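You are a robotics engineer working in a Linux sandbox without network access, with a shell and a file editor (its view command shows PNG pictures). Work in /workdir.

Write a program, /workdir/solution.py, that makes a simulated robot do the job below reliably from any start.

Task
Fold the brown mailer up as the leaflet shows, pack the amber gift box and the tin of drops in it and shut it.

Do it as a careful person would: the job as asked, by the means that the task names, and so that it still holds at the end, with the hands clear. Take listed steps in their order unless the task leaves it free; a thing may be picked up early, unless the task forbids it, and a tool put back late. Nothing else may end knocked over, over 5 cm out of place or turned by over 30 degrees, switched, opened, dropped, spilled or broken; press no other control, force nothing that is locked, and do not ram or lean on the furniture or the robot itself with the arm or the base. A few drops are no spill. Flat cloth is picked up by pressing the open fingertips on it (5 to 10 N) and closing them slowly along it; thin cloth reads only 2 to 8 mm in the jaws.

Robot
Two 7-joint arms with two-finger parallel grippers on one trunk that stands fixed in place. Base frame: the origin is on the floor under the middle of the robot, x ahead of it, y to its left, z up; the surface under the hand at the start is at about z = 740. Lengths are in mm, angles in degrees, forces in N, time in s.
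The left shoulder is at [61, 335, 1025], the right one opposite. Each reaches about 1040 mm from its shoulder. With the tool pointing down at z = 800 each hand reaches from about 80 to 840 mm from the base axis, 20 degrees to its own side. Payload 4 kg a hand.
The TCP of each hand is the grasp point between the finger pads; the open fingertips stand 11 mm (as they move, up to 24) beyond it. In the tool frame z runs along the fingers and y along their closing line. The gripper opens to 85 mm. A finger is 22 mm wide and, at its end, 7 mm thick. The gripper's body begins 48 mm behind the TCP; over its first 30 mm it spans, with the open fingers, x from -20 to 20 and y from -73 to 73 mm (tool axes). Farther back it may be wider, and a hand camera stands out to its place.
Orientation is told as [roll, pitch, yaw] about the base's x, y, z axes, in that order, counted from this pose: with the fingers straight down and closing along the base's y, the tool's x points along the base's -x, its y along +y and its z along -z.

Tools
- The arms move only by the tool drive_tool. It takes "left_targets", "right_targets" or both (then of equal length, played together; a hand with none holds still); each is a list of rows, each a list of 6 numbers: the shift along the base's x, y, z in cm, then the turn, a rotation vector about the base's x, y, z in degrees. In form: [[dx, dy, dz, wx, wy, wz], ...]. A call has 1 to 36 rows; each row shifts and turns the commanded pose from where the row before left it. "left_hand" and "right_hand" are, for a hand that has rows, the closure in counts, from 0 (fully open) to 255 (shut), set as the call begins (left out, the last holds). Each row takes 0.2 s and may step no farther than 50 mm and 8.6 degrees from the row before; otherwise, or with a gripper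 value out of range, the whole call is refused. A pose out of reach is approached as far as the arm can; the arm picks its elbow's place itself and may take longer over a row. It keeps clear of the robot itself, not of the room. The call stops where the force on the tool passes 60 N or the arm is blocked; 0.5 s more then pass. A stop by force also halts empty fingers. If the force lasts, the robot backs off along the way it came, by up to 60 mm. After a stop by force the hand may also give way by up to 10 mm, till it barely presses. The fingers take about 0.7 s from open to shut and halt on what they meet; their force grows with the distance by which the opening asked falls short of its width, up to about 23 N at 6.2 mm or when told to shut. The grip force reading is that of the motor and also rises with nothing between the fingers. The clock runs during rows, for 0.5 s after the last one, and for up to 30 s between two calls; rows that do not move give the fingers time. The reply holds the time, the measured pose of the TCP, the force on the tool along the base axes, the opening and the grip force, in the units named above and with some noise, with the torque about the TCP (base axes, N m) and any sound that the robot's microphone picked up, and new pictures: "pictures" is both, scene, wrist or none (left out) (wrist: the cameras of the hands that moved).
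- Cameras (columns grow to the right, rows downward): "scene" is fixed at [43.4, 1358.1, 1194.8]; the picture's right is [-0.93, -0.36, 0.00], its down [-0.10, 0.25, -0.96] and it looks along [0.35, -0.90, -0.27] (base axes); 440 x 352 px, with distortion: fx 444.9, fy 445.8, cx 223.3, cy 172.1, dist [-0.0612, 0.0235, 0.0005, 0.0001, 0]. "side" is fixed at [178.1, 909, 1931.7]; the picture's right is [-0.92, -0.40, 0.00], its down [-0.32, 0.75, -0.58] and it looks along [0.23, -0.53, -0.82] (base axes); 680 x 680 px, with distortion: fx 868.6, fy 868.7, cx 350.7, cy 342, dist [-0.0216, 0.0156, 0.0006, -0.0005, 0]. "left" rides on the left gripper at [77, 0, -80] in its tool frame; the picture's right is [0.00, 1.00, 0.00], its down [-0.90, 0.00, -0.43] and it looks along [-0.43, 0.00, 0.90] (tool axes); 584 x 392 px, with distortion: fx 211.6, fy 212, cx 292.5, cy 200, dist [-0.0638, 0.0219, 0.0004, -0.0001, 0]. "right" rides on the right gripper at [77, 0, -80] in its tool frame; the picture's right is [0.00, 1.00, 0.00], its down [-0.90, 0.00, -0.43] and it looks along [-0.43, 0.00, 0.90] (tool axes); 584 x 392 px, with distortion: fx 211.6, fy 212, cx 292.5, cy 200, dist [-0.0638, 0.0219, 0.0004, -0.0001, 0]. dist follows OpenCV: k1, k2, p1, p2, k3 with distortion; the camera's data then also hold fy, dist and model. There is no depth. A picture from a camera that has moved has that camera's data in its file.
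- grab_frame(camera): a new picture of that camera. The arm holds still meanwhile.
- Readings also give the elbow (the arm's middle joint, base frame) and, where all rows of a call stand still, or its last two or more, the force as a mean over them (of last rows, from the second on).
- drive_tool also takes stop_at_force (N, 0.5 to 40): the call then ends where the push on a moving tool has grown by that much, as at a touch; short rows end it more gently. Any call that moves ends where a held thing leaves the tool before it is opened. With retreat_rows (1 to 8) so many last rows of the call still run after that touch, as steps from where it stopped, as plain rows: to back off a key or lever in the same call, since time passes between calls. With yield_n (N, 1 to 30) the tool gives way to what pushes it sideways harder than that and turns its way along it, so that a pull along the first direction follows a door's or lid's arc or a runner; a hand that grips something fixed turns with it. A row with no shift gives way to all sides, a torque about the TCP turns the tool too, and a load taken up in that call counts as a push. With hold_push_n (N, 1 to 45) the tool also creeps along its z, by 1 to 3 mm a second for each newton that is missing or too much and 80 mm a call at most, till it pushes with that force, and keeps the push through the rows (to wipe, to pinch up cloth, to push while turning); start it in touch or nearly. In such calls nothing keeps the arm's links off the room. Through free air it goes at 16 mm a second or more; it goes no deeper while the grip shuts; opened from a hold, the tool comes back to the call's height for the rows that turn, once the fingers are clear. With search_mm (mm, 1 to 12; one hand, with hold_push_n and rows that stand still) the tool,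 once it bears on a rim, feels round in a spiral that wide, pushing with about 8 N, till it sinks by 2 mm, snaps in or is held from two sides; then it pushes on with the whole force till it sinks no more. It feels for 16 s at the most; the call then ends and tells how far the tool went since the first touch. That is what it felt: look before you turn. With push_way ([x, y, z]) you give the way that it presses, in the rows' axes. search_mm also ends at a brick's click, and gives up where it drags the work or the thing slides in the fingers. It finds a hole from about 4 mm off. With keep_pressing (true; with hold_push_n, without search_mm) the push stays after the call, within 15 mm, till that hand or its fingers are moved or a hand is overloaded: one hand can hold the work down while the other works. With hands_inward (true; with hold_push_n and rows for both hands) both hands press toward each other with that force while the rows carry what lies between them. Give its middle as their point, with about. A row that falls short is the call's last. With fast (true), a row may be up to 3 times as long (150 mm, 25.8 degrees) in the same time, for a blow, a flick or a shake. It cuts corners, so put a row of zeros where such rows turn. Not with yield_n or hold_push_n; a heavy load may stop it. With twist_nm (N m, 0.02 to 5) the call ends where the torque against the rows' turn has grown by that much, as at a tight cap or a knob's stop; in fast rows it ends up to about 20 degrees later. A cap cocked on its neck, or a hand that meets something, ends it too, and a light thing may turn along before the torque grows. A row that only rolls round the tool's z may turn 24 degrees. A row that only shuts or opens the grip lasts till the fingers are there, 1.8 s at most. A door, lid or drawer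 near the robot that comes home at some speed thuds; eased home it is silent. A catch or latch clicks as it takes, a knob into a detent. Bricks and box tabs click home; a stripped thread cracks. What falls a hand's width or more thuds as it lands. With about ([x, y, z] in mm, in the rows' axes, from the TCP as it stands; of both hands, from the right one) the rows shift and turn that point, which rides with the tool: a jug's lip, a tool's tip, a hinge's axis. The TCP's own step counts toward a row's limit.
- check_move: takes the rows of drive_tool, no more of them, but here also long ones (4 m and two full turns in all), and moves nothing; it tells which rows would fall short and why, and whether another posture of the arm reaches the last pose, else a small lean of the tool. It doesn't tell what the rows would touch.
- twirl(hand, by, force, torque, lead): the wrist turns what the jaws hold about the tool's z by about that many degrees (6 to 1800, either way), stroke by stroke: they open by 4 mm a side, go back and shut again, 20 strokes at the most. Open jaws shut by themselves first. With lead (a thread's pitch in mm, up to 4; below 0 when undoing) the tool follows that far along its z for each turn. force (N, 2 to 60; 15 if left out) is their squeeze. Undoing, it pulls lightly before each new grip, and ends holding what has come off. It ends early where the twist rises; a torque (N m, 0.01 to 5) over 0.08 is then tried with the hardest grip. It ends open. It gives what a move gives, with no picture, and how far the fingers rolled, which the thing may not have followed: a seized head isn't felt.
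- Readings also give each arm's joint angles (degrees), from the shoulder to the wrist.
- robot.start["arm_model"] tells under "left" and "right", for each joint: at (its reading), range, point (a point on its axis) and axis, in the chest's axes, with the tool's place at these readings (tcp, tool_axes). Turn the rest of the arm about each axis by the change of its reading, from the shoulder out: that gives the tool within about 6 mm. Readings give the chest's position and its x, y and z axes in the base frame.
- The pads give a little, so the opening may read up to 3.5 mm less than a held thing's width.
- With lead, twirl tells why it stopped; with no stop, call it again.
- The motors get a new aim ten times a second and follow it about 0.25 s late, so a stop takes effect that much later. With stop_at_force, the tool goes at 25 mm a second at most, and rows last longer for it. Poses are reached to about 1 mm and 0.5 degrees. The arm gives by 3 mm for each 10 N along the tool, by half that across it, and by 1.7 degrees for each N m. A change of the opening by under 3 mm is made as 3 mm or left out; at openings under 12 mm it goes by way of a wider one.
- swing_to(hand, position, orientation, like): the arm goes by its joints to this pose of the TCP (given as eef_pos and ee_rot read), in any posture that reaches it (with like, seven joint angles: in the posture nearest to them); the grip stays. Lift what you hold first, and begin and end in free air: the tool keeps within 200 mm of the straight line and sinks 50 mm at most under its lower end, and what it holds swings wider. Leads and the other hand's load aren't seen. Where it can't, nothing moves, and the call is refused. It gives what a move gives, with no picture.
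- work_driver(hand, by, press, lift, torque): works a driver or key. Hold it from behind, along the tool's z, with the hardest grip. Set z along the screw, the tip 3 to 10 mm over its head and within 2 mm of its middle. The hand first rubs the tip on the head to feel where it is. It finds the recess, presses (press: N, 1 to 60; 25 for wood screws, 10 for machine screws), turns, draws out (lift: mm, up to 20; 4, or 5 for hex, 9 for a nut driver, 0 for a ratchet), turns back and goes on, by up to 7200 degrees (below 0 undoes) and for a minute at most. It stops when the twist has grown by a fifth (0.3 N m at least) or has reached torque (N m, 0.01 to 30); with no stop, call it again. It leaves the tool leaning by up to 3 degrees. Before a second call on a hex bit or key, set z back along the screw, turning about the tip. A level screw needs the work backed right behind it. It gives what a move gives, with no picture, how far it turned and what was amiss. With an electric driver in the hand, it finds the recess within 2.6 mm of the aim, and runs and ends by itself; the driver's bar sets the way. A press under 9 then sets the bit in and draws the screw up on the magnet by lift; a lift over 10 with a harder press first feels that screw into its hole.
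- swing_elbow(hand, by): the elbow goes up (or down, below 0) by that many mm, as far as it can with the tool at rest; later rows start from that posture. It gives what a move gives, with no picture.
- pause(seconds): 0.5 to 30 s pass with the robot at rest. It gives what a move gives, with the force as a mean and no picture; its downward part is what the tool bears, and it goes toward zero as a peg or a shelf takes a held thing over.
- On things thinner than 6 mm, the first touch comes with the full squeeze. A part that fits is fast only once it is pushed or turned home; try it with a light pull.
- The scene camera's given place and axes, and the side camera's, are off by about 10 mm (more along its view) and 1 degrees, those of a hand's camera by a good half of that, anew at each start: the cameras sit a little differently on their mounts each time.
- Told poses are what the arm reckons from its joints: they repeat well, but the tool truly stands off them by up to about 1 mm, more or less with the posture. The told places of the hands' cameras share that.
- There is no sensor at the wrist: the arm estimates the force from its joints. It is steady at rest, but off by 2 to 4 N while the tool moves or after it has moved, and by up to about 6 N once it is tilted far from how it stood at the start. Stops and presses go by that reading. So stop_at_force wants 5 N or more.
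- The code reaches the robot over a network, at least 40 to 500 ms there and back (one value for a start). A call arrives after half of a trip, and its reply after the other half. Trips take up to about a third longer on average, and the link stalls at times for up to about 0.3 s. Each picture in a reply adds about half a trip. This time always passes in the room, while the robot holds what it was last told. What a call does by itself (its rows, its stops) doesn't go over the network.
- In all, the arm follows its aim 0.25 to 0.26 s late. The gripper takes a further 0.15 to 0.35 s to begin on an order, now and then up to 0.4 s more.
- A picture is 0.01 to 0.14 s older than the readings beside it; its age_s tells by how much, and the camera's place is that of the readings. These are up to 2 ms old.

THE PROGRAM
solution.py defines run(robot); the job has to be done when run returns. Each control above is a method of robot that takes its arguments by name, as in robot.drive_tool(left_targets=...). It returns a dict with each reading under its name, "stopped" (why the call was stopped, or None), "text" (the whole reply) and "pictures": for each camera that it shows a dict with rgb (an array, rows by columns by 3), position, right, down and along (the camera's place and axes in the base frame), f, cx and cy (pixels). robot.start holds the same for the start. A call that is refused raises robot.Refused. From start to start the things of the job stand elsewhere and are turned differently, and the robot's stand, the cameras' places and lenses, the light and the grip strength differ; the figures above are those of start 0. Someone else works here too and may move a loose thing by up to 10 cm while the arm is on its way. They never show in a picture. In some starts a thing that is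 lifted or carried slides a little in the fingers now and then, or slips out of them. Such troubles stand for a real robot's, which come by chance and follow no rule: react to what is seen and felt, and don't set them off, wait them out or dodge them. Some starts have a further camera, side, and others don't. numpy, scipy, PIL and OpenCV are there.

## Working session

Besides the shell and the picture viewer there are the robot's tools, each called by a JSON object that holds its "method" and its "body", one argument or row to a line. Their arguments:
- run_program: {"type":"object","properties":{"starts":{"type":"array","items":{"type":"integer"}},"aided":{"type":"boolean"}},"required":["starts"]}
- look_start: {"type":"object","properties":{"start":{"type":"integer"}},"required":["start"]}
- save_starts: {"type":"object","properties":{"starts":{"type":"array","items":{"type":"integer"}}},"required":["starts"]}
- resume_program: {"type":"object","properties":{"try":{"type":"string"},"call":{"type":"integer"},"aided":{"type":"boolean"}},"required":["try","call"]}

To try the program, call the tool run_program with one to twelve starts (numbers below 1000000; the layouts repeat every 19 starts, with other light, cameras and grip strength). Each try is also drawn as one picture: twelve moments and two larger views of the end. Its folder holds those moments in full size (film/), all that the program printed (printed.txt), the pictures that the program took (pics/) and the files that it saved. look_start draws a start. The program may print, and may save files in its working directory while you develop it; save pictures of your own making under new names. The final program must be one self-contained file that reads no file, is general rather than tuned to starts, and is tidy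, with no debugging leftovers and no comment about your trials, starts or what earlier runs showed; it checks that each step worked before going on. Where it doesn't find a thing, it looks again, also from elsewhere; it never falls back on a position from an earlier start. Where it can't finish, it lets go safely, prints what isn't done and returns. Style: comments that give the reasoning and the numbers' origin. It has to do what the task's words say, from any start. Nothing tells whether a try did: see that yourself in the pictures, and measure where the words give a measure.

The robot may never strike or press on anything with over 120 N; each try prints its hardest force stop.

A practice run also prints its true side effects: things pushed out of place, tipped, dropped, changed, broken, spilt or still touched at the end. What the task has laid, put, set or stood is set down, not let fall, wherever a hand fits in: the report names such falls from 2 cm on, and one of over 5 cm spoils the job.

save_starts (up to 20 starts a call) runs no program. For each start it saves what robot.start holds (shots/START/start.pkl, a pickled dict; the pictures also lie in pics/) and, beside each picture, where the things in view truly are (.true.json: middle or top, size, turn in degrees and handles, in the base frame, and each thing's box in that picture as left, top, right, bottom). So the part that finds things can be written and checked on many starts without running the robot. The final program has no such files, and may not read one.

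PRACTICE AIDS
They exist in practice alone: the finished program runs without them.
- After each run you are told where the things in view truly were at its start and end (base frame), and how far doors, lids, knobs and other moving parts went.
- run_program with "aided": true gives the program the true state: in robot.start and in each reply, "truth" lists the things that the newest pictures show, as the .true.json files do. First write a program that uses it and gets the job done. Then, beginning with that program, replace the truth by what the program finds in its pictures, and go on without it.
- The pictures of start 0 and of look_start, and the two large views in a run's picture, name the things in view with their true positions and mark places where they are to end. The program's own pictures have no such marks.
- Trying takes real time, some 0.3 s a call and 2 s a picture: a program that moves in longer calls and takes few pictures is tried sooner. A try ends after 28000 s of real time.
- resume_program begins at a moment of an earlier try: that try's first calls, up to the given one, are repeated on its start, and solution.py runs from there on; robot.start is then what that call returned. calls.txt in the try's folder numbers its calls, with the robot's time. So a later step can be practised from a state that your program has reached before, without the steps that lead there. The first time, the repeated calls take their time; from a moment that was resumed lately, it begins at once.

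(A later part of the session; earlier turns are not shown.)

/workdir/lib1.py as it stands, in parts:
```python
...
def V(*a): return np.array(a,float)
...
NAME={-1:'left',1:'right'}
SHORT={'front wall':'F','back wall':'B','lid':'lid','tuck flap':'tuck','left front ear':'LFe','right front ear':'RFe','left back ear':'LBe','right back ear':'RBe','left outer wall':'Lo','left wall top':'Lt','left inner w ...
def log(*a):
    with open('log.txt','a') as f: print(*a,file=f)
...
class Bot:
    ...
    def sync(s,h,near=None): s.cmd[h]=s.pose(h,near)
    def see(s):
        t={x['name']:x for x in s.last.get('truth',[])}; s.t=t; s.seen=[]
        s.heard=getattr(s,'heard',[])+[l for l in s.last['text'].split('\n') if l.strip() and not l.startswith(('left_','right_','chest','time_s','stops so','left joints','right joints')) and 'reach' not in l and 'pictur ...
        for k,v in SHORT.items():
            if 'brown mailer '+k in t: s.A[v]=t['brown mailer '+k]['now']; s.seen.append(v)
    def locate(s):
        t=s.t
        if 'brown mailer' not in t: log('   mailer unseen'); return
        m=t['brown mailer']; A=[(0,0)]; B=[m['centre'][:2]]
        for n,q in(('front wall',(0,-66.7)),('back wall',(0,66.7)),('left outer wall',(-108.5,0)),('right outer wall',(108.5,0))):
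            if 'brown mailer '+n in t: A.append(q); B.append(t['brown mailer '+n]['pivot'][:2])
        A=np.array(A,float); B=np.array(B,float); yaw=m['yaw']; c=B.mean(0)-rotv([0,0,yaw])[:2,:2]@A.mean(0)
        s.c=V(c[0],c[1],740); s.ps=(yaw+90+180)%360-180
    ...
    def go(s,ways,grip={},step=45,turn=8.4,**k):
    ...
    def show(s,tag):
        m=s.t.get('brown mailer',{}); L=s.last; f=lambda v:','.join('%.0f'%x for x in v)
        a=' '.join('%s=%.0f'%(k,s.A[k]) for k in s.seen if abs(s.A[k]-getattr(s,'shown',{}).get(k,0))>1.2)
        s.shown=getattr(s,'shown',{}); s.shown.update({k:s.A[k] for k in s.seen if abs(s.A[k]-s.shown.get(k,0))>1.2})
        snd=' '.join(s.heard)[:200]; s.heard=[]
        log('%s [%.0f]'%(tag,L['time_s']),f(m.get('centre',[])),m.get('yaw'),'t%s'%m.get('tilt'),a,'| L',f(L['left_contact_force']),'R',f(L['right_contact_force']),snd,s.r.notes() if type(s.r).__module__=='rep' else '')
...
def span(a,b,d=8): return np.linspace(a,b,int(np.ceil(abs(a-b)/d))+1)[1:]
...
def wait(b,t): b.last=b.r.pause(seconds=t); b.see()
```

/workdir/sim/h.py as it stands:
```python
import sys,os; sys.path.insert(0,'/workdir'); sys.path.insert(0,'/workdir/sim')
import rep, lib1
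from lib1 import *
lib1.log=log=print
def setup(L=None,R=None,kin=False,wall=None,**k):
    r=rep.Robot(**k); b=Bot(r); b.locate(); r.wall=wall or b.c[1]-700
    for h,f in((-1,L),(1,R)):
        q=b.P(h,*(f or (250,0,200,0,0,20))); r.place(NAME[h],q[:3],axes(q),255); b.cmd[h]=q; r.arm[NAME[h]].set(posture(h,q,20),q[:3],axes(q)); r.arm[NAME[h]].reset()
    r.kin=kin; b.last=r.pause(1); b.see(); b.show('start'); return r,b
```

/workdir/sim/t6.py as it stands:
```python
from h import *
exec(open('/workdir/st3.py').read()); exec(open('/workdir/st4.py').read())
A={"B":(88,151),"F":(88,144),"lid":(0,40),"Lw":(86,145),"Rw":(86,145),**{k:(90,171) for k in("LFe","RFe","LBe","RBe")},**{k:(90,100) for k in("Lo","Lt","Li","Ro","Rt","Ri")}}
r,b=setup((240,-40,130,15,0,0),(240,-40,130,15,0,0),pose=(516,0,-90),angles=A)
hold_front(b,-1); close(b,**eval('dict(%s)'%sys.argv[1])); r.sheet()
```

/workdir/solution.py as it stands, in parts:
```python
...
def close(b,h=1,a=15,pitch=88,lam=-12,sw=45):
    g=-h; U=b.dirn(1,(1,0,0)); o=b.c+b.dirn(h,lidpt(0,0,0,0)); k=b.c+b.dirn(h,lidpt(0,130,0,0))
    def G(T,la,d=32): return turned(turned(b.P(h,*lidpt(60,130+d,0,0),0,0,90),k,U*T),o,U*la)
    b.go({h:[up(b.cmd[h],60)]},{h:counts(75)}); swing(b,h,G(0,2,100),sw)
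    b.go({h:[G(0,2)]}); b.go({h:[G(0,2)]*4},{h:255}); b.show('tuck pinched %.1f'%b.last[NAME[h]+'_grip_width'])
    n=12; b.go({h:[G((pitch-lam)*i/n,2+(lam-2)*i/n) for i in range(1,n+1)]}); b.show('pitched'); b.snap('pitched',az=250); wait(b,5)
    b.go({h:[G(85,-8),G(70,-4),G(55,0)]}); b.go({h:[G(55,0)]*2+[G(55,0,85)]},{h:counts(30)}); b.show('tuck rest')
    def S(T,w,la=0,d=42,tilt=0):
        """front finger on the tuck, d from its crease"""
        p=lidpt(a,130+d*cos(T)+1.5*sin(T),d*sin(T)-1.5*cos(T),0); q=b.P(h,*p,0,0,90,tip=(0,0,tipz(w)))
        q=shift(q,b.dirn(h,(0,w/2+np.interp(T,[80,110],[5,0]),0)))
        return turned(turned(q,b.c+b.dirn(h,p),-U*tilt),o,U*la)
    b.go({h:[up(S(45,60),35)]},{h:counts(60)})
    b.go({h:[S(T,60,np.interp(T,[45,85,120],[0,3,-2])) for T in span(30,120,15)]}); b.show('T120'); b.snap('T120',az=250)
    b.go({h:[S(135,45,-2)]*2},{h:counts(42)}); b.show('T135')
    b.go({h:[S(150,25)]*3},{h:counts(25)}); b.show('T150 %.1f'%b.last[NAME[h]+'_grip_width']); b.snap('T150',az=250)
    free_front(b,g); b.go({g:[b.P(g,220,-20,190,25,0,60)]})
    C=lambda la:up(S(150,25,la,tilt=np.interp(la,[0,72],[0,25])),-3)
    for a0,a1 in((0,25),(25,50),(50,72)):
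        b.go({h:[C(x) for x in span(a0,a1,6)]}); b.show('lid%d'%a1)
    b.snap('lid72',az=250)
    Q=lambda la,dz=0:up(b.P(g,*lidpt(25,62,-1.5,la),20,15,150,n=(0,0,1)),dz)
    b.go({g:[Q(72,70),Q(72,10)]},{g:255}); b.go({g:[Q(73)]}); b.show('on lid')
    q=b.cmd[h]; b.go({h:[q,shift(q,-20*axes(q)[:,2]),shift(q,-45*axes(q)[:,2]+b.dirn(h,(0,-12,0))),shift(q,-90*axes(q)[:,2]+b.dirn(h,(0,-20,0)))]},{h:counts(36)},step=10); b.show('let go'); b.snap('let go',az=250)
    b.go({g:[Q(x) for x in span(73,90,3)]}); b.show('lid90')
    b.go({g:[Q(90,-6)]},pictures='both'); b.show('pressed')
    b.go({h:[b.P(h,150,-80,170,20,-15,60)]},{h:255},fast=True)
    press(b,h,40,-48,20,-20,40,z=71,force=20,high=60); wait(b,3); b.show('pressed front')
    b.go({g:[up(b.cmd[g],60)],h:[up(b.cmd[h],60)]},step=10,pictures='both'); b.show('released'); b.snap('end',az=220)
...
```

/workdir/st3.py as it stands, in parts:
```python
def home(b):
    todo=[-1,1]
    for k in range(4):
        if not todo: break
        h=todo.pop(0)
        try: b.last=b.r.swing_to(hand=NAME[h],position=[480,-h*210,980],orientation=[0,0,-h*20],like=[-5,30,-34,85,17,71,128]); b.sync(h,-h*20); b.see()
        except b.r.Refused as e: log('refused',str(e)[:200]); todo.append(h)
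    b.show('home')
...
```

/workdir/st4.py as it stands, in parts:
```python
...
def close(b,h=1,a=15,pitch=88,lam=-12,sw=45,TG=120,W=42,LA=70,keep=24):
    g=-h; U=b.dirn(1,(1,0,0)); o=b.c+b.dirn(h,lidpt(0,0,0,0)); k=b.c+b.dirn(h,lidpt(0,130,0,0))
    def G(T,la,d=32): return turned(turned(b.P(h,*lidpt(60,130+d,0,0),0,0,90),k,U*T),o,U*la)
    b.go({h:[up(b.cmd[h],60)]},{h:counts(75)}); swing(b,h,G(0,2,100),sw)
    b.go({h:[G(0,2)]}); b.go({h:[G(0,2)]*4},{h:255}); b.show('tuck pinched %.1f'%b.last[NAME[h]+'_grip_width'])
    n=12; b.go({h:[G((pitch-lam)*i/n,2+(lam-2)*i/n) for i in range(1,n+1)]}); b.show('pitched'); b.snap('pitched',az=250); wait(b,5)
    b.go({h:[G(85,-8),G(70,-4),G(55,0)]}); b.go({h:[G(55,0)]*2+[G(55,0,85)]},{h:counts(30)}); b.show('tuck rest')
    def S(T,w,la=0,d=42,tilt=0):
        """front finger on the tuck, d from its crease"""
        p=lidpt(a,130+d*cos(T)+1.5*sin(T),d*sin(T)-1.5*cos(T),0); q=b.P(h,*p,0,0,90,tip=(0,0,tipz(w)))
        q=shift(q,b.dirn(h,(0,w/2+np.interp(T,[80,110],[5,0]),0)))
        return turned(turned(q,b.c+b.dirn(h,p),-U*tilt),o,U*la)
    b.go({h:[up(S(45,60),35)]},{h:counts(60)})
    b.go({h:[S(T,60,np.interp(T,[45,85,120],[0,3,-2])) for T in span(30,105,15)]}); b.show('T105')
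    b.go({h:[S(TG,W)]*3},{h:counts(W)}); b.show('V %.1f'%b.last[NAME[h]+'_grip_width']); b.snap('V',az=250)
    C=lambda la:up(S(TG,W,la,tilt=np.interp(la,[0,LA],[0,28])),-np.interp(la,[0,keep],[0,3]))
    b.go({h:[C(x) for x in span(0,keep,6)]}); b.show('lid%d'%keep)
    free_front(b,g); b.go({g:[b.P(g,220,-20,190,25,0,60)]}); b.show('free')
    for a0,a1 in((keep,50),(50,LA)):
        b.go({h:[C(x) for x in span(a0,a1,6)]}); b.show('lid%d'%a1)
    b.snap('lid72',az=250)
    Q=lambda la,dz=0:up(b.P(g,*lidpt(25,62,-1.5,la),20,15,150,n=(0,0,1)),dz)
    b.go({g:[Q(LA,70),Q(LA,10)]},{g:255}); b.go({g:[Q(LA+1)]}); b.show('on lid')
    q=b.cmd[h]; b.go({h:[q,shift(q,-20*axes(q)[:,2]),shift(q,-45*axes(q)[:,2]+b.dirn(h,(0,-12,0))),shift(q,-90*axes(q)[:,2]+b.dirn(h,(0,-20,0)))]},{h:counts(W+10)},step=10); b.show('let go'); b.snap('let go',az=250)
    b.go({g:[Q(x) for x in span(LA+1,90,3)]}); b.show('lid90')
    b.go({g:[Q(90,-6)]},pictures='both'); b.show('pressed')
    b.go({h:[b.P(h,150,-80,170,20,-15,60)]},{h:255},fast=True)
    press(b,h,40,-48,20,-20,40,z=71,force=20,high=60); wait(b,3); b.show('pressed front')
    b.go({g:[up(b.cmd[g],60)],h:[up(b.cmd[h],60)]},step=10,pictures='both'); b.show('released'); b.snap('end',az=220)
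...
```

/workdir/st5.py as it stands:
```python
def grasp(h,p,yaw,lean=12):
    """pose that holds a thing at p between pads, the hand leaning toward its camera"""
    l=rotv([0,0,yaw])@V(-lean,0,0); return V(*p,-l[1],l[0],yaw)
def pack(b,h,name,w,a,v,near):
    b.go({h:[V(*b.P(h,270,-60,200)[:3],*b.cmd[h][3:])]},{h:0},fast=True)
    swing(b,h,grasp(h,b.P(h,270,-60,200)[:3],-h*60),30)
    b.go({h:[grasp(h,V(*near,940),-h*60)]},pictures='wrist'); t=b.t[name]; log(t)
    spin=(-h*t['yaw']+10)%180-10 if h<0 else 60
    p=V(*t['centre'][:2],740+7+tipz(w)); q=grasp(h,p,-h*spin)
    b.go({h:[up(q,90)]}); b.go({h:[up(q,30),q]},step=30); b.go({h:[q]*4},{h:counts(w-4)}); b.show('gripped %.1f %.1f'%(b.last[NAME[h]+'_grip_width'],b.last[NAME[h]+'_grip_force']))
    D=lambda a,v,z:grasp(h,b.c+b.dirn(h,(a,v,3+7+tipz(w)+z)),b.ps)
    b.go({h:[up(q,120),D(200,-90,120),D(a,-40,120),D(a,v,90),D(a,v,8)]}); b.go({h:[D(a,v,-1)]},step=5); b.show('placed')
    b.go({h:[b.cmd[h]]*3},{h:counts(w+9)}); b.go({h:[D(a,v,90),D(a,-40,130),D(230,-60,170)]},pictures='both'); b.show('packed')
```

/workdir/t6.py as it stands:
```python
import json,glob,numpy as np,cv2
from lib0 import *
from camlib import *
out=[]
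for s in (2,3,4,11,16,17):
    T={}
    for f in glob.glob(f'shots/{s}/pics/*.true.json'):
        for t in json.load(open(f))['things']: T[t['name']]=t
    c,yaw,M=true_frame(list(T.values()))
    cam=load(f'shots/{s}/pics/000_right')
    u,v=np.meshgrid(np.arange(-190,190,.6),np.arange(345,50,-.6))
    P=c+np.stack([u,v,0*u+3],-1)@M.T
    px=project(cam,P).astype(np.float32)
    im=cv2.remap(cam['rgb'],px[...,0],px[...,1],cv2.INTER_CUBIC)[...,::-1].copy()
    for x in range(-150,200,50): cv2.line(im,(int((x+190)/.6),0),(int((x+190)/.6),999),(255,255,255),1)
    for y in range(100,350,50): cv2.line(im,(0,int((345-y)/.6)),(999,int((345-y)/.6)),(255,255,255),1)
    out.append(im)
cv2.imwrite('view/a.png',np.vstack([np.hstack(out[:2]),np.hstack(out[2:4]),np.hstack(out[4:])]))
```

```bash
cd /workdir/sim; sed -i 's/(86,145)/(86,170)/g' t6.py; python3 t6.py "TG=120,W=42" > /tmp/o1 2>&1 & python3 t6.py "TG=128,W=37" > /tmp/o2 2>&1; wait; for f in /tmp/o1 /tmp/o2; do tail -13 $f | sed -E 's/[LR][FB]e~[LR][oit]:[0-9]+ ?//g' | cut -c1-150; done
```

```text
tuck rest [23] 517,-1,741 -90.2 t0 B=85 lid=9 tuck=50 | L 2,0,8 R -0,-0,0  R:padp~tuck:42 R:padm~tuck:34 !! NEAR 14mm L:cam/R:cam x1
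T105 [26] 518,0,741 -89.6 t0 B=83 lid=20 tuck=85 | L 1,1,8 R -3,3,8  R:padm~tuck:9 
V 43.0 [27] 519,1,741 -89.5 t0 tuck=110 | L 2,1,8 R -3,2,9  R:padm~tuck:12 
lid24 [29] 518,1,741 -89.7 t0 lid=38 Lw=93 | L 1,3,9 R -3,1,5  R:padm~tuck:10 L:couplerm~Lw:1 Ri~Rw:1
free [32] 540,0,741 -89.8 t0 F=83 B=91 lid=33 tuck=98 Lw=88 | L 0,0,-0 R -1,1,3  R:padm~tuck:5 Ri~Rw:1 L:knucklem~Lt:2 F~L:padm:6 L:couplerm~Lw:1 R:pa
lid50 [34] 541,-0,741 -89.9 t0 lid=57 tuck=89 Rw=88 | L 0,0,0 R 0,1,2  B~Lt:2 B~Rt:2 R:padp~lid:4 R:padm~tuck:4 Ri~Rw:1 Li~Lw:1
lid70 [35] 543,-1,741 -90.0 t0 F=86 lid=75 tuck=80 | L 0,-0,-0 R -0,0,2  B~Lt:2 B~Rt:2 R:padp~lid:4 R:padm~tuck:4 F~tuck:1 Ri~Rw:0
on lid [39] 545,0,741 -89.2 t0 lid=77 tuck=72 | L 1,0,2 R -1,0,0  F~tuck:2 B~Lt:2 B~Rt:2 R:padp~lid:3 R:padm~tuck:4 Ri~Rw:1 L:padm~lid:7 Li~Lw:0
let go [42] 546,0,741 -89.1 t0 tuck=60 | L 1,0,2 R -0,-0,-0  B~Lt:2 B~Rt:2 L:padm~lid:2 R:padm~tuck:1
lid90 [44] 544,2,741 -88.9 t0 F=91 lid=86 tuck=49 | L 2,3,11 R 0,-0,-0  B~Lt:4 B~Rt:4 L:padm~lid:12 F~tuck:6 F~Lt:1 F~Rt:1 Ri~Rw:0 Li~Lw:0
pressed [45] 544,4,741 -88.9 t0 tuck=46 | L 2,9,23 R -0,0,-0  F~tuck:14 F~Lt:3 F~Rt:3 B~Lt:6 B~Rt:6 L:padm~lid:25 Li~Lw:0 Ri~Rw:0 
pressed front [55] 544,3,741 -89.6 t0 tuck=28 | L 4,4,20 R -1,-3,20  F~tuck:40 F~Lt:13 F~Rt:13 B~Lt:14 B~Rt:14 L:padm~lid:25 Li~Lw:1 Ri~Rw:1 R:padm~li
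released [57] 545,3,741 -89.7 t0 F=86 lid=61 tuck=50 | L -0,-0,0 R -0,0,1  F~tuck:21 F~Lt:8 F~Rt:8 B~Lt:12 B~Rt:12 L:padm~lid:10 R:padm~lid:5 R:padm~t
tuck rest [23] 517,-1,741 -90.2 t0 B=85 lid=9 tuck=50 | L 2,0,8 R -0,-0,0  R:padp~tuck:42 R:padm~tuck:34 !! NEAR 14mm L:cam/R:cam x1
T105 [26] 518,0,741 -89.6 t0 B=83 lid=20 tuck=85 | L 1,1,8 R -3,3,8  R:padm~tuck:9 
V 37.8 [27] 518,1,741 -89.7 t0 lid=16 tuck=122 | L 1,3,9 R -2,2,7  R:padm~tuck:12 
lid24 [29] 518,1,741 -89.7 t0 B=86 lid=31 Lw=91 | L 1,2,8 R -2,1,6  R:padm~tuck:7 R:padp~lid:4 L:couplerm~Lw:1
free [32] 527,1,741 -90.0 t0 F=86 B=91 lid=27 tuck=120 Lw=88 | L 0,0,-0 R -1,2,4  R:padp~lid:6 R:padm~tuck:6 L:couplerm~Lw:1 L:knucklem~Lt:2 B~Lt:1 B~
lid50 [34] 531,1,741 -89.9 t0 lid=54 tuck=112 Rw=88 | L 0,0,0 R -0,1,3  B~Lt:2 B~Rt:2 R:padp~lid:7 R:padm~tuck:5 Ri~Rw:1 
lid70 [35] 534,1,741 -89.9 t0 lid=74 tuck=106 | L -0,0,-0 R 0,1,2  B~Lt:2 B~Rt:2 R:padp~lid:7 R:padm~tuck:5 Li~Lw:1 F~R:padm:0 
on lid [39] 535,1,741 -89.5 t0 F=83 tuck=102 | L 1,0,3 R -2,1,1  B~Lt:2 B~Rt:2 R:padp~lid:6 R:padm~tuck:5 F~R:padm:1 L:padm~lid:3 Ri~Rw:0 
let go [42] 531,1,741 -90.4 t0 B=89 lid=77 tuck=95 | L 0,1,3 R -0,-0,-0  F~R:padm:8 L:padm~lid:5 R:padm~tuck:4 F~tuck:3 Ri~Rw:0 !! NEAR 0mm L:followp/
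lid90 [44] 531,1,741 -90.5 t0 B=91 lid=89 tuck=90 | L -0,2,3 R -0,0,0  F~tuck:3 L:padm~lid:4 Ri~Rw:1 B~Lt:1 B~Rt:1 
pressed [45] 531,3,741 -90.4 t0 lid=91 tuck=89 | L 1,4,11 R -0,0,0  F~tuck:3 B~Lt:1 B~Rt:1 L:padm~lid:12 base~tuck:4 Ri~Rw:0
pressed front [55] 531,2,741 -90.7 t0  | L 0,2,10 R -1,-2,20  base~tuck:25 F~tuck:3 B~Lt:1 B~Rt:1 L:padm~lid:12 Ri~Rw:1 Li~Lw:0 R:padm~lid:20
released [57] 531,2,741 -90.7 t0  | L -0,-0,0 R 0,0,0  base~tuck:11 F~tuck:2 L:padm~lid:1 R:padm~lid:11 B~Lt:0 B~Rt:0 
```

```bash
cd /workdir; awk '$2>464 && $2<470' runs/029_start24/calls.txt | tr '\n' ';'; python3 - <<'E'
s=open('st4.py').read()
s=s.replace("""    b.go({h:[C(x) for x in span(0,keep,6)]}); b.show('lid%d'%keep)
""","").replace("-np.interp(la,[0,keep],[0,3]))","-3)").replace("((keep,50),(50,LA))","((0,25),(25,50),(50,LA))").replace("[0,28]","[0,25]").replace("span(30,105,15)","span(30,120,15)")
open('st4.py','w').write(s)
E
./mk st3.py st4.py st5.py <<'E'
def run(robot):
    import traceback
    b=Bot(robot); b.A={k:0 for k in SHORT.values()}; b.see(); b.locate(); b.strict=1; b.sync(-1,90); b.sync(1,-180); b.c[:2]=516.3,3; b.ps=0
    try:
        close(b,TG=131,W=36); wait(b,5); b.show('end')
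    except Exception: log(traceback.format_exc()[-600:])
E
cd sim; python3 t6.py "TG=131,W=36" 2>&1 | tail -13 | sed -E 's/[LR][FB]e~[LR][oit]:[0-9]+ ?//g' | cut -c1-130
```

```text
200 464.8 s drive_tool;201 467.4 s drive_tool;202 469.0 s drive_tool;tuck rest [23] 517,-1,741 -90.2 t0 B=85 lid=9 tuck=50 | L 2,0,8 R -0,-0,0  R:padp~tuck:42 R:padm~tuck:34 !! NEAR 14mm L:cam/R:cam 
T105 [27] 519,0,741 -89.5 t0 B=83 lid=19 tuck=109 | L 2,1,8 R -3,2,10  R:padm~tuck:11 
V 36.7 [28] 518,1,741 -89.7 t0 lid=14 tuck=124 | L 1,2,8 R -2,1,5  R:padm~tuck:11 
free [31] 530,2,741 -90.1 t0 F=85 lid=16 tuck=118 | L 0,0,-0 R -0,2,3  R:padm~tuck:7 R:padp~lid:4 
lid25 [33] 536,2,741 -89.9 t0 B=91 lid=32 tuck=115 | L 0,0,0 R 1,1,3  R:padp~lid:7 R:padm~tuck:5 B~Lt:2 B~Rt:2 Li~Lw:1 Ri~Rw:1
lid50 [34] 536,2,742 -89.9 t0 lid=56 tuck=109 Lw=88 Rw=88 | L -0,0,-0 R 1,1,2  B~Lt:2 B~Rt:2 R:padp~lid:7 R:padm~tuck:5 Li~Lw:1 Ri
lid70 [36] 536,2,741 -89.9 t0 lid=74 tuck=104 | L 0,-0,-0 R 0,1,2  B~Lt:2 B~Rt:2 R:padp~lid:6 R:padm~tuck:5 Ri~Rw:1 F~R:padm:0 Li~
on lid [40] 538,2,741 -89.4 t0 F=83 tuck=101 | L 1,0,5 R -2,1,1  B~Lt:2 B~Rt:2 R:padp~lid:6 R:padm~tuck:6 F~R:padm:4 L:padm~lid:8 
let go [43] 533,2,741 -90.7 t0 B=89 lid=77 tuck=95 | L -0,1,2 R -0,-0,-0  F~R:padm:9 L:padm~lid:5 R:padm~tuck:3 F~tuck:2 Ri~Rw:1 L
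lid90 [45] 534,2,741 -90.7 t0 B=91 lid=89 tuck=90 | L -0,2,3 R 0,0,-0  F~tuck:3 L:padm~lid:4 Ri~Rw:1 B~Lt:1 B~Rt:1 
pressed [45] 534,3,741 -90.7 t0 lid=91 tuck=89 | L 1,4,11 R 0,-0,-0  F~tuck:3 B~Lt:1 B~Rt:1 L:padm~lid:12 base~tuck:4 Ri~Rw:0 Li~L
pressed front [55] 534,2,741 -91.0 t0  | L 0,1,10 R -1,-3,20  base~tuck:25 F~tuck:4 B~Lt:1 B~Rt:1 L:padm~lid:12 Ri~Rw:1 Li~Lw:1 R:
released [57] 534,2,741 -91.0 t0  | L -0,-0,0 R 0,0,0  base~tuck:11 F~tuck:2 B~Lt:0 B~Rt:0 L:padm~lid:0 R:padm~lid:11 !! r far sw1
```

{"method": "resume_program", "body": {
  "try": "029_start24",
  "call": 201,
  "aided": true
}}

```text
start 24: the program ran to its end; ended at 542 s after 29 calls; force stops 0; side effects: none; picture: runs/030_start24/film.png
truly, at the start (base frame, mm): brown mailer middle [431.0, -50.0, 741.0], turned -89.0 degrees; amber gift box middle [655.0, 203.0, 751.0], turned -127.0 degrees; brown mailer inside top [435.0, -50.0, 743.0], turned -89.0 degrees; tin of drops middle [607.0, -254.0, 750.0], turned -81.0 degrees; brown mailer right wall top middle [434.0, -229.0, 741.0], turned to 0.0 degrees (shut 90.0, open 0.0); brown mailer right inner wall middle [435.0, -266.0, 741.0], turned to 0.0 degrees (shut 90.0, open 0.0); brown mailer right back ear middle [533.0, -183.0, 741.0], turned to 0.0 degrees (shut 90.0, open 0.0); brown mailer right outer wall middle [434.0, -192.0, 741.0], turned to 0.0 degrees (shut 90.0, open 0.0); brown mailer right lid wing middle [634.0, -168.0, 741.0], turned to 0.0 degrees (shut 90.0, open 0.0); brown mailer right front ear middle [334.0, -186.0, 741.0], turned to -0.0 degrees (shut 90.0, open 0.0); brown mailer back wall middle [531.0, -48.0, 741.0], turned to -0.0 degrees (shut 90.0, open 0.0); brown mailer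 lid middle [630.0, -46.0, 741.0], turned to -0.0 degrees (shut 90.0, open 0.0); brown mailer front wall middle [331.0, -52.0, 741.0], turned to 0.0 degrees (shut 90.0, open 0.0); brown mailer tuck flap middle [726.0, -44.0, 741.0], turned to -0.0 degrees (shut 90.0, open 0.0); brown mailer left back ear middle [527.0, 87.0, 741.0], turned to 0.0 degrees (shut 90.0, open 0.0); brown mailer left outer wall middle [428.0, 93.0, 741.0], turned to 0.0 degrees (shut 90.0, open 0.0)
truly, at the end (base frame, mm): brown mailer middle [522.0, 2.0, 741.0], turned -90.0 degrees; amber gift box middle [535.0, 38.0, 754.0], turned -180.0 degrees; brown mailer inside top [526.0, 2.0, 743.0], turned -90.0 degrees; tin of drops middle [517.0, -223.0, 750.0], turned -38.0 degrees; brown mailer lid middle [522.0, 2.0, 807.0], turned to 91.2 degrees (shut 90.0, open 0.0); brown mailer right wall top middle [522.0, -103.0, 809.0], turned to 92.7 degrees (shut 90.0, open 0.0); brown mailer left wall top middle [521.0, 108.0, 809.0], turned to 91.1 degrees (shut 90.0, open 0.0); brown mailer front wall middle [455.0, 2.0, 775.0], turned to 89.3 degrees (shut 90.0, open 0.0); brown mailer tuck flap middle [458.0, 2.0, 774.0], turned to 88.4 degrees (shut 90.0, open 0.0); brown mailer right lid wing middle [522.0, -95.0, 782.0], turned to 89.1 degrees (shut 90.0, open 0.0); brown mailer left lid wing middle [522.0, 100.0, 782.0], turned to 89.1 degrees (shut 90.0, open 0.0); brown mailer right inner wall middle [522.0, -99.0, 776.0], turned to 86.7 degrees (shut 90.0, open 0.0); brown mailer left inner wall middle [521.0, 104.0, 776.0], turned to 88.3 degrees (shut 90.0, open 0.0); brown mailer right outer wall middle [522.0, -106.0, 776.0], turned to 89.6 degrees (shut 90.0, open 0.0); brown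 mailer back wall middle [588.0, 3.0, 776.0], turned to 90.8 degrees (shut 90.0, open 0.0); brown mailer left outer wall middle [521.0, 111.0, 776.0], turned to 89.6 degrees (shut 90.0, open 0.0)
truly, parts that move: brown mailer right wall top turns from 90 (shut) to 0 (open) degrees: 0 at the start, 0 to 92.8 on the way, 92.7 at the end; brown mailer right inner wall turns from 90 (shut) to 0 (open) degrees: 0 at the start, 0 to 86.7 on the way, 86.7 at the end; brown mailer right back ear turns from 90 (shut) to 0 (open) degrees: 0 at the start, 0 to 89.6 on the way, 89.6 at the end; brown mailer right outer wall turns from 90 (shut) to 0 (open) degrees: 0 at the start, 0 to 89.6 on the way, 89.6 at the end; brown mailer right lid wing turns from 90 (shut) to 0 (open) degrees: 0 at the start, -0.3 to 144.9 on the way, 89.1 at the end; brown mailer right front ear turns from 90 (shut) to 0 (open) degrees: -0 at the start, -0 to -0 on the way, -0 at the end; brown mailer back wall turns from 90 (shut) to 0 (open) degrees: -0 at the start, -0 to 91.1 on the way, 90.8 at the end; brown mailer lid turns from 90 (shut) to 0 (open) degrees: -0 at the start, -10 to 91.3 on the way, 91.2 at the end
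```

```bash
cd /workdir; ./lg | cut -c1-180 | head -30
```

```text
== /workdir/runs/030_start24
tuck pinched 2.9 [483] 518,3,743 -90.0 t1 F=88 B=89 lid=2 LFe=90 Lo=90 Lt=91 Ro=90 Rt=93 Ri=87 Lw=86 Rw=86 | L 3,-3,9 R -0,-2,1  
pitched [486] 519,3,741 -90.0 t0 F=87 B=88 lid=-6 tuck=96 RBe=90 | L 4,-4,10 R -1,-0,4  
tuck rest [496] 518,2,743 -90.0 t1 B=90 lid=2 tuck=53 | L 2,-4,10 R 1,-1,2  
T105 [500] 518,3,741 -90.0 t0 lid=5 tuck=118 | L 3,-4,9 R -1,-2,8  
V 36.4 [502] 518,3,741 -90.0 t0 tuck=129 | L 3,-4,9 R 0,-1,5  
free [506] 518,3,742 -90.0 t0 F=89 lid=3 | L 1,-2,1 R 0,-1,4  
lid25 [508] 517,2,741 -90.0 t0 B=91 lid=22 tuck=130 | L -0,-2,2 R 2,0,6  
lid50 [509] 517,2,741 -90.0 t0 lid=49 tuck=129 Lw=88 Rw=88 | L 0,-2,2 R -0,2,4  
lid70 [511] 521,1,741 -90.0 t0 lid=72 tuck=125 | L 0,-2,2 R 1,-1,5  
on lid [515] 522,2,741 -90.0 t0  | L 0,-3,2 R 1,-0,4  
let go [519] 522,2,741 -90.0 t0 tuck=102 | L -0,-2,4 R 2,-0,-1  
lid90 [521] 522,2,741 -90.0 t0 lid=88 tuck=92 | L 2,-2,4 R 2,-0,-1  
pressed [522] 522,2,741 -90.0 t0 lid=91 tuck=89 Li=88 | L 0,-3,7 R 2,-0,-1  
pressed front [534] 522,2,741 -90.0 t0  | L 1,-3,6 R -3,-4,20  
released [536] 522,2,741 -90.0 t0  | L 2,-0,-0 R -0,-0,0  
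end [542] 522,2,741 -90.0 t0  | L 2,-0,-0 R -0,0,0  
```

```bash
cd /workdir; cp st4.py st4_ok.py; cp st3.py st3_ok.py; cat camlib.py; cat t7.py | cut -c1-200 | head -40; ls shots/0 shots/0/pics; cat shots/0/pics/000_left.json | tr -d ' \n' | cut -c1-600; echo; ls runs/*/pics/*.png | wc -l; sed -n 1,40p runs/023_start24/log.txt | cut -c1-120 | head -36; tail -12 runs/023_start24/solution.py
```

```text
import numpy as np,cv2,json
def load(base):
    c=json.load(open(base+'.json')); c={k:(np.array(v,float) if isinstance(v,list) else v) for k,v in c.items()}
    c['rgb']=cv2.imread(base+'.png')[...,::-1].copy(); return c
def project(c,P):
    d=np.asarray(P,float)-c['position']; z=d@c['along']; x=d@c['right']/z; y=d@c['down']/z
    k1,k2,p1,p2,k3=c['dist']; r2=x*x+y*y; f=1+k1*r2+k2*r2*r2+k3*r2**3
    xd=x*f+2*p1*x*y+p2*(r2+2*x*x); yd=y*f+p1*(r2+2*y*y)+2*p2*x*y
    return np.stack([c['f']*xd+c['cx'],c['fy']*yd+c['cy']],-1)
import numpy as np, cv2, json, pickle
from camlib import *
def topview(pic,x0,x1,y0,y1,s=5,z=740):
    xs=np.arange(x1,x0,-s); ys=np.arange(y1,y0,-s); X,Y=np.meshgrid(xs,ys,indexing='ij')
    P=np.stack([X,Y,np.full_like(X,z)],-1).reshape(-1,3).astype(float)
    d=P-np.array(pic['position']); c=np.stack([d@np.array(pic[k]) for k in('right','down','along')],-1)
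    x=c[:,0]/c[:,2]; y=c[:,1]/c[:,2]; k=pic['dist']; r2=x*x+y*y; f=1+k[0]*r2+k[1]*r2*r2
    u=pic['f']*x*f+pic['cx']; v=pic['fy']*y*f+pic['cy']; u[c[:,2]<10]=-9
    return cv2.remap(pic['rgb'],u.reshape(X.shape).astype('f4'),v.reshape(X.shape).astype('f4'),cv2.INTER_LINEAR)
if __name__=='__main__':
    out=[]
    for i in range(19):
        st=pickle.load(open(f'shots/{i}/start.pkl','rb')); T=json.load(open(f'shots/{i}/pics/000_scene.true.json'))
        row=[]
        for cam in('scene','side','right'):
            if cam not in st['pictures']: row.append(None); continue
            im=topview(st['pictures'][cam],0,1400,-1200,1200).astype(int); blue=(im[...,2]>im[...,0]+10)
            blue=cv2.morphologyEx(blue.astype('u1'),cv2.MORPH_OPEN,np.ones((5,5)))
            xs=np.arange(1400,0,-5); ys=np.arange(1200,-1200,-5)
            sel=blue[(xs>350)&(xs<800)]; e=[ys[np.nonzero(r)[0].max()] for r in sel if r.any()]
            l=[ys[np.nonzero(r)[0].min()] for r in sel if r.any()]
            far=[xs[np.nonzero(r)[0].min()] for r in blue.T if r.any()]
            row.append((int(np.percentile(e,15)),int(np.percentile(l,85)),int(np.percentile(far,85))) if e else None)
        T=T if isinstance(T,list) else T['things']
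        m=[t for t in T if t['name']=='brown mailer']
        print(i,m[0]['centre'][:2] if m else None,row, [round(v) for v in st['right_elbow']],[round(v) for v in st['right_eef_pos']])
shots/0:
pics
start.pkl

shots/0/pics:
000_left.json
000_left.png
000_left.true.json
000_right.json
000_right.png
000_right.true.json
000_scene.json
000_scene.png
000_scene.true.json
000_side.json
000_side.png
000_side.true.json
{"position":[405.4,530.8,1142.6],"right":[-0.0089,1.0,-0.0005],"down":[0.9017,0.0083,0.4323],"along":[0.4323,0.0034,-0.9018],"f":211.6,"cx":292.5,"cy":200.0,"fy":212.0,"dist":[-0.0638,0.0219,0.0004,-0.0001,0],"model":"radial","age_s":0.042}

338
home [16] 431,-50,741 -89.0 t0  | L 1,-1,-0 R -1,-1,2  
drag [23] 411,1,742 -90.0 t0  | L 0,0,-1 R 1,-2,-1  
lift [33] 412,1,741 -90.0 t0 lid=4 Lw=1 | L 1,-1,-0 R -4,-8,29  
rel [35] 412,1,741 -90.0 t0  | L 1,-2,-2 R -4,-8,29  
lift [39] 412,1,741 -90.0 t0 B=29 lid=20 Lw=10 | L 4,-0,-1 R -4,-8,29  
rel [41] 412,1,741 -90.0 t0 B=7 lid=6 Lw=1 | L 0,-1,0 R -4,-8,29  
B80 [48] 413,1,741 -92.0 t0 B=67 lid=19 tuck=2 | L 3,-2,1 R -2,-7,29  
B160 [63] 413,1,741 -92.0 t0 B=141 lid=7 RFe=1 LBe=-6 RBe=-6 | L 12,5,23 R -5,-4,36  
B held [71] 413,1,741 -92.0 t0 B=151 LBe=-38 RBe=-38 | L 7,1,12 R -5,-4,36  
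B rest [78] 413,1,741 -92.0 t0 B=90 LBe=-16 RBe=-16 | L 2,-5,0 R -1,-2,-0  
drag [86] 483,-1,741 -89.0 t0  | L 2,-3,-1 R 2,-1,-2  
drag [91] 500,1,741 -90.0 t0  | L 2,-4,-1 R 1,-2,1  
seesaw [106] 512,0,765 -89.0 t18 B=68 lid=6 LBe=-10 RBe=-9 | L 3,-2,-1 R -2,-4,2  
held [115] 514,1,741 -90.0 t0 F=19 B=70 LBe=-12 RBe=-12 | L -1,-3,0 R -6,-8,34  
F156 [119] 515,2,741 -90.0 t0 F=144 LFe=-18 RFe=-18 | L -9,2,18 R -3,-7,35  
F held [126] 516,2,741 -90.0 t0 LFe=-22 RFe=-22 | L -9,2,17 R -2,-7,34  
F rest [130] 515,1,741 -90.0 t0 F=84 LFe=-9 RFe=-9 | L 1,-4,-0 R 1,-1,-1  
ear172 [146] 516,2,741 -90.0 t0 B=76 LBe=170 | L 1,-0,2 R -7,-8,30  
ear rest [149] 516,2,741 -90.0 t0 LBe=87 | L 3,-1,0 R -6,-8,30  
ear172 [155] 516,2,741 -90.0 t0 F=78 LFe=171 | L 4,-1,-1 R -6,-8,29  
ear rest [158] 516,2,741 -90.0 t0 LFe=88 | L -1,-2,-0 R -6,-8,29  
ear172 [174] 516,2,741 -90.0 t0 RBe=170 | L -7,3,30 R 1,-1,1  
ear rest [177] 516,2,741 -90.0 t0 RBe=87 | L -7,4,31 R 2,-1,2  
ear172 [183] 516,2,741 -90.0 t0 RFe=171 | L -7,3,30 R 2,-2,2  
ear rest [186] 516,2,741 -90.0 t0 RFe=88 | L -7,3,30 R -0,-1,2  
pinched 2.9 [203] 515,1,741 -90.0 t0 F=82 | L 1,-1,0 R -1,-2,0  
under [205] 519,1,762 -90.0 t18 Lo=1 | L 2,0,2 R 1,-2,1  
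down [207] 519,1,742 -91.0 t0 Lo=9 Lt=5 Li=4 | L 1,1,2 R -0,-3,13  
O88 [210] 518,1,742 -91.0 t0 Lo=83 Lt=7 Li=7 | L 2,-0,1 R -0,-3,12  
upright [210] 517,1,742 -90.0 t0 F=89 LFe=89 | L 2,-1,1 R 0,-5,12  
B97 [215] 517,1,742 -90.0 t0 B=92 lid=9 LBe=88 Li=1 | L 3,-1,1 R 0,-5,11  
O88 [220] 518,-3,742 -91.0 t0 B=69 LBe=87 Li=6 Lw=16 | L 2,1,1 R 1,-5,7  
I0 [222] 518,-2,742 -91.0 t0 LBe=88 Lo=86 Lt=5 | L 1,-2,-0 R 0,-6,8  
I25 [224] 518,-2,741 -91.0 t0 LBe=92 Lo=90 Lt=11 Li=10 | L 0,1,1 R 1,-6,8  
I50 [225] 518,-2,741 -91.0 t0 lid=5 LBe=94 Lt=28 Li=14 | L 2,-0,0 R 1,-6,8  
I75 [226] 518,-2,741 -91.0 t0 LBe=96 Lt=38 Li=34 | L -2,-0,5 R 1,-6,8  
    for w,z in((30,35),(18,33),(9.6,33)):
        b.go({h:[S(110.5-w,z,w)]*4},{h:counts(w) if w>10 else 255},pictures='both' if w<10 else 'none'); b.show('w%d %.1f'%(w,b.last[NAME[h]+'_grip_width']))
    b.go({h:[b.cmd[h]]*3,g:[b.cmd[g]]*3},{h:counts(30),g:counts(25)}); b.show('open')
    b.go({h:[up(b.cmd[h],100)],g:[up(b.cmd[g],100)]},pictures='both'); b.sync(h); b.sync(g); b.show('free'); b.snap('free',az=220,el=35,dist=600)
def run(robot):
    import traceback
    b=Bot(robot); b.A={k:0 for k in SHORT.values()}
    try:
        home(b); drag(b,V(410,0)); b.locate()
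        if not raise_lid(b): log('no lid'); return
        back_wall(b); drag(b,V(500,0)); front_wall(b); ears(b,-1); ears(b,1); side(b,-1,1); side(b,1,0)
    except Exception: log(traceback.format_exc()[-600:])
```

```bash
cd /workdir; ./mk st3.py st4.py st5.py <<'E'
def run(robot):
    import traceback,pickle
    b=Bot(robot); out=[]
    try:
        home(b)
        for x,y,z,spin,lean in((430,230,1080,20,0),(540,230,1010,95,-20),(420,200,1010,170,-10),(480,200,970,20,0)):
            b.go({h:[grasp(h,V(x,-h*y,z),-h*spin,lean)] for h in NAME},{-1:0,1:0},fast=True,pictures='wrist')
            out.append({k:b.last[k] for k in('pictures','truth','left_eef_pos','right_eef_pos','left_ee_rot','right_ee_rot','left_elbow','right_elbow')})
        log(b.last['time_s'],[o['right_elbow'][1] for o in out])
        pickle.dump(out,open('survey.pkl','wb'))
    except Exception: log(traceback.format_exc()[-600:])
E
```

```text
(no output)
```

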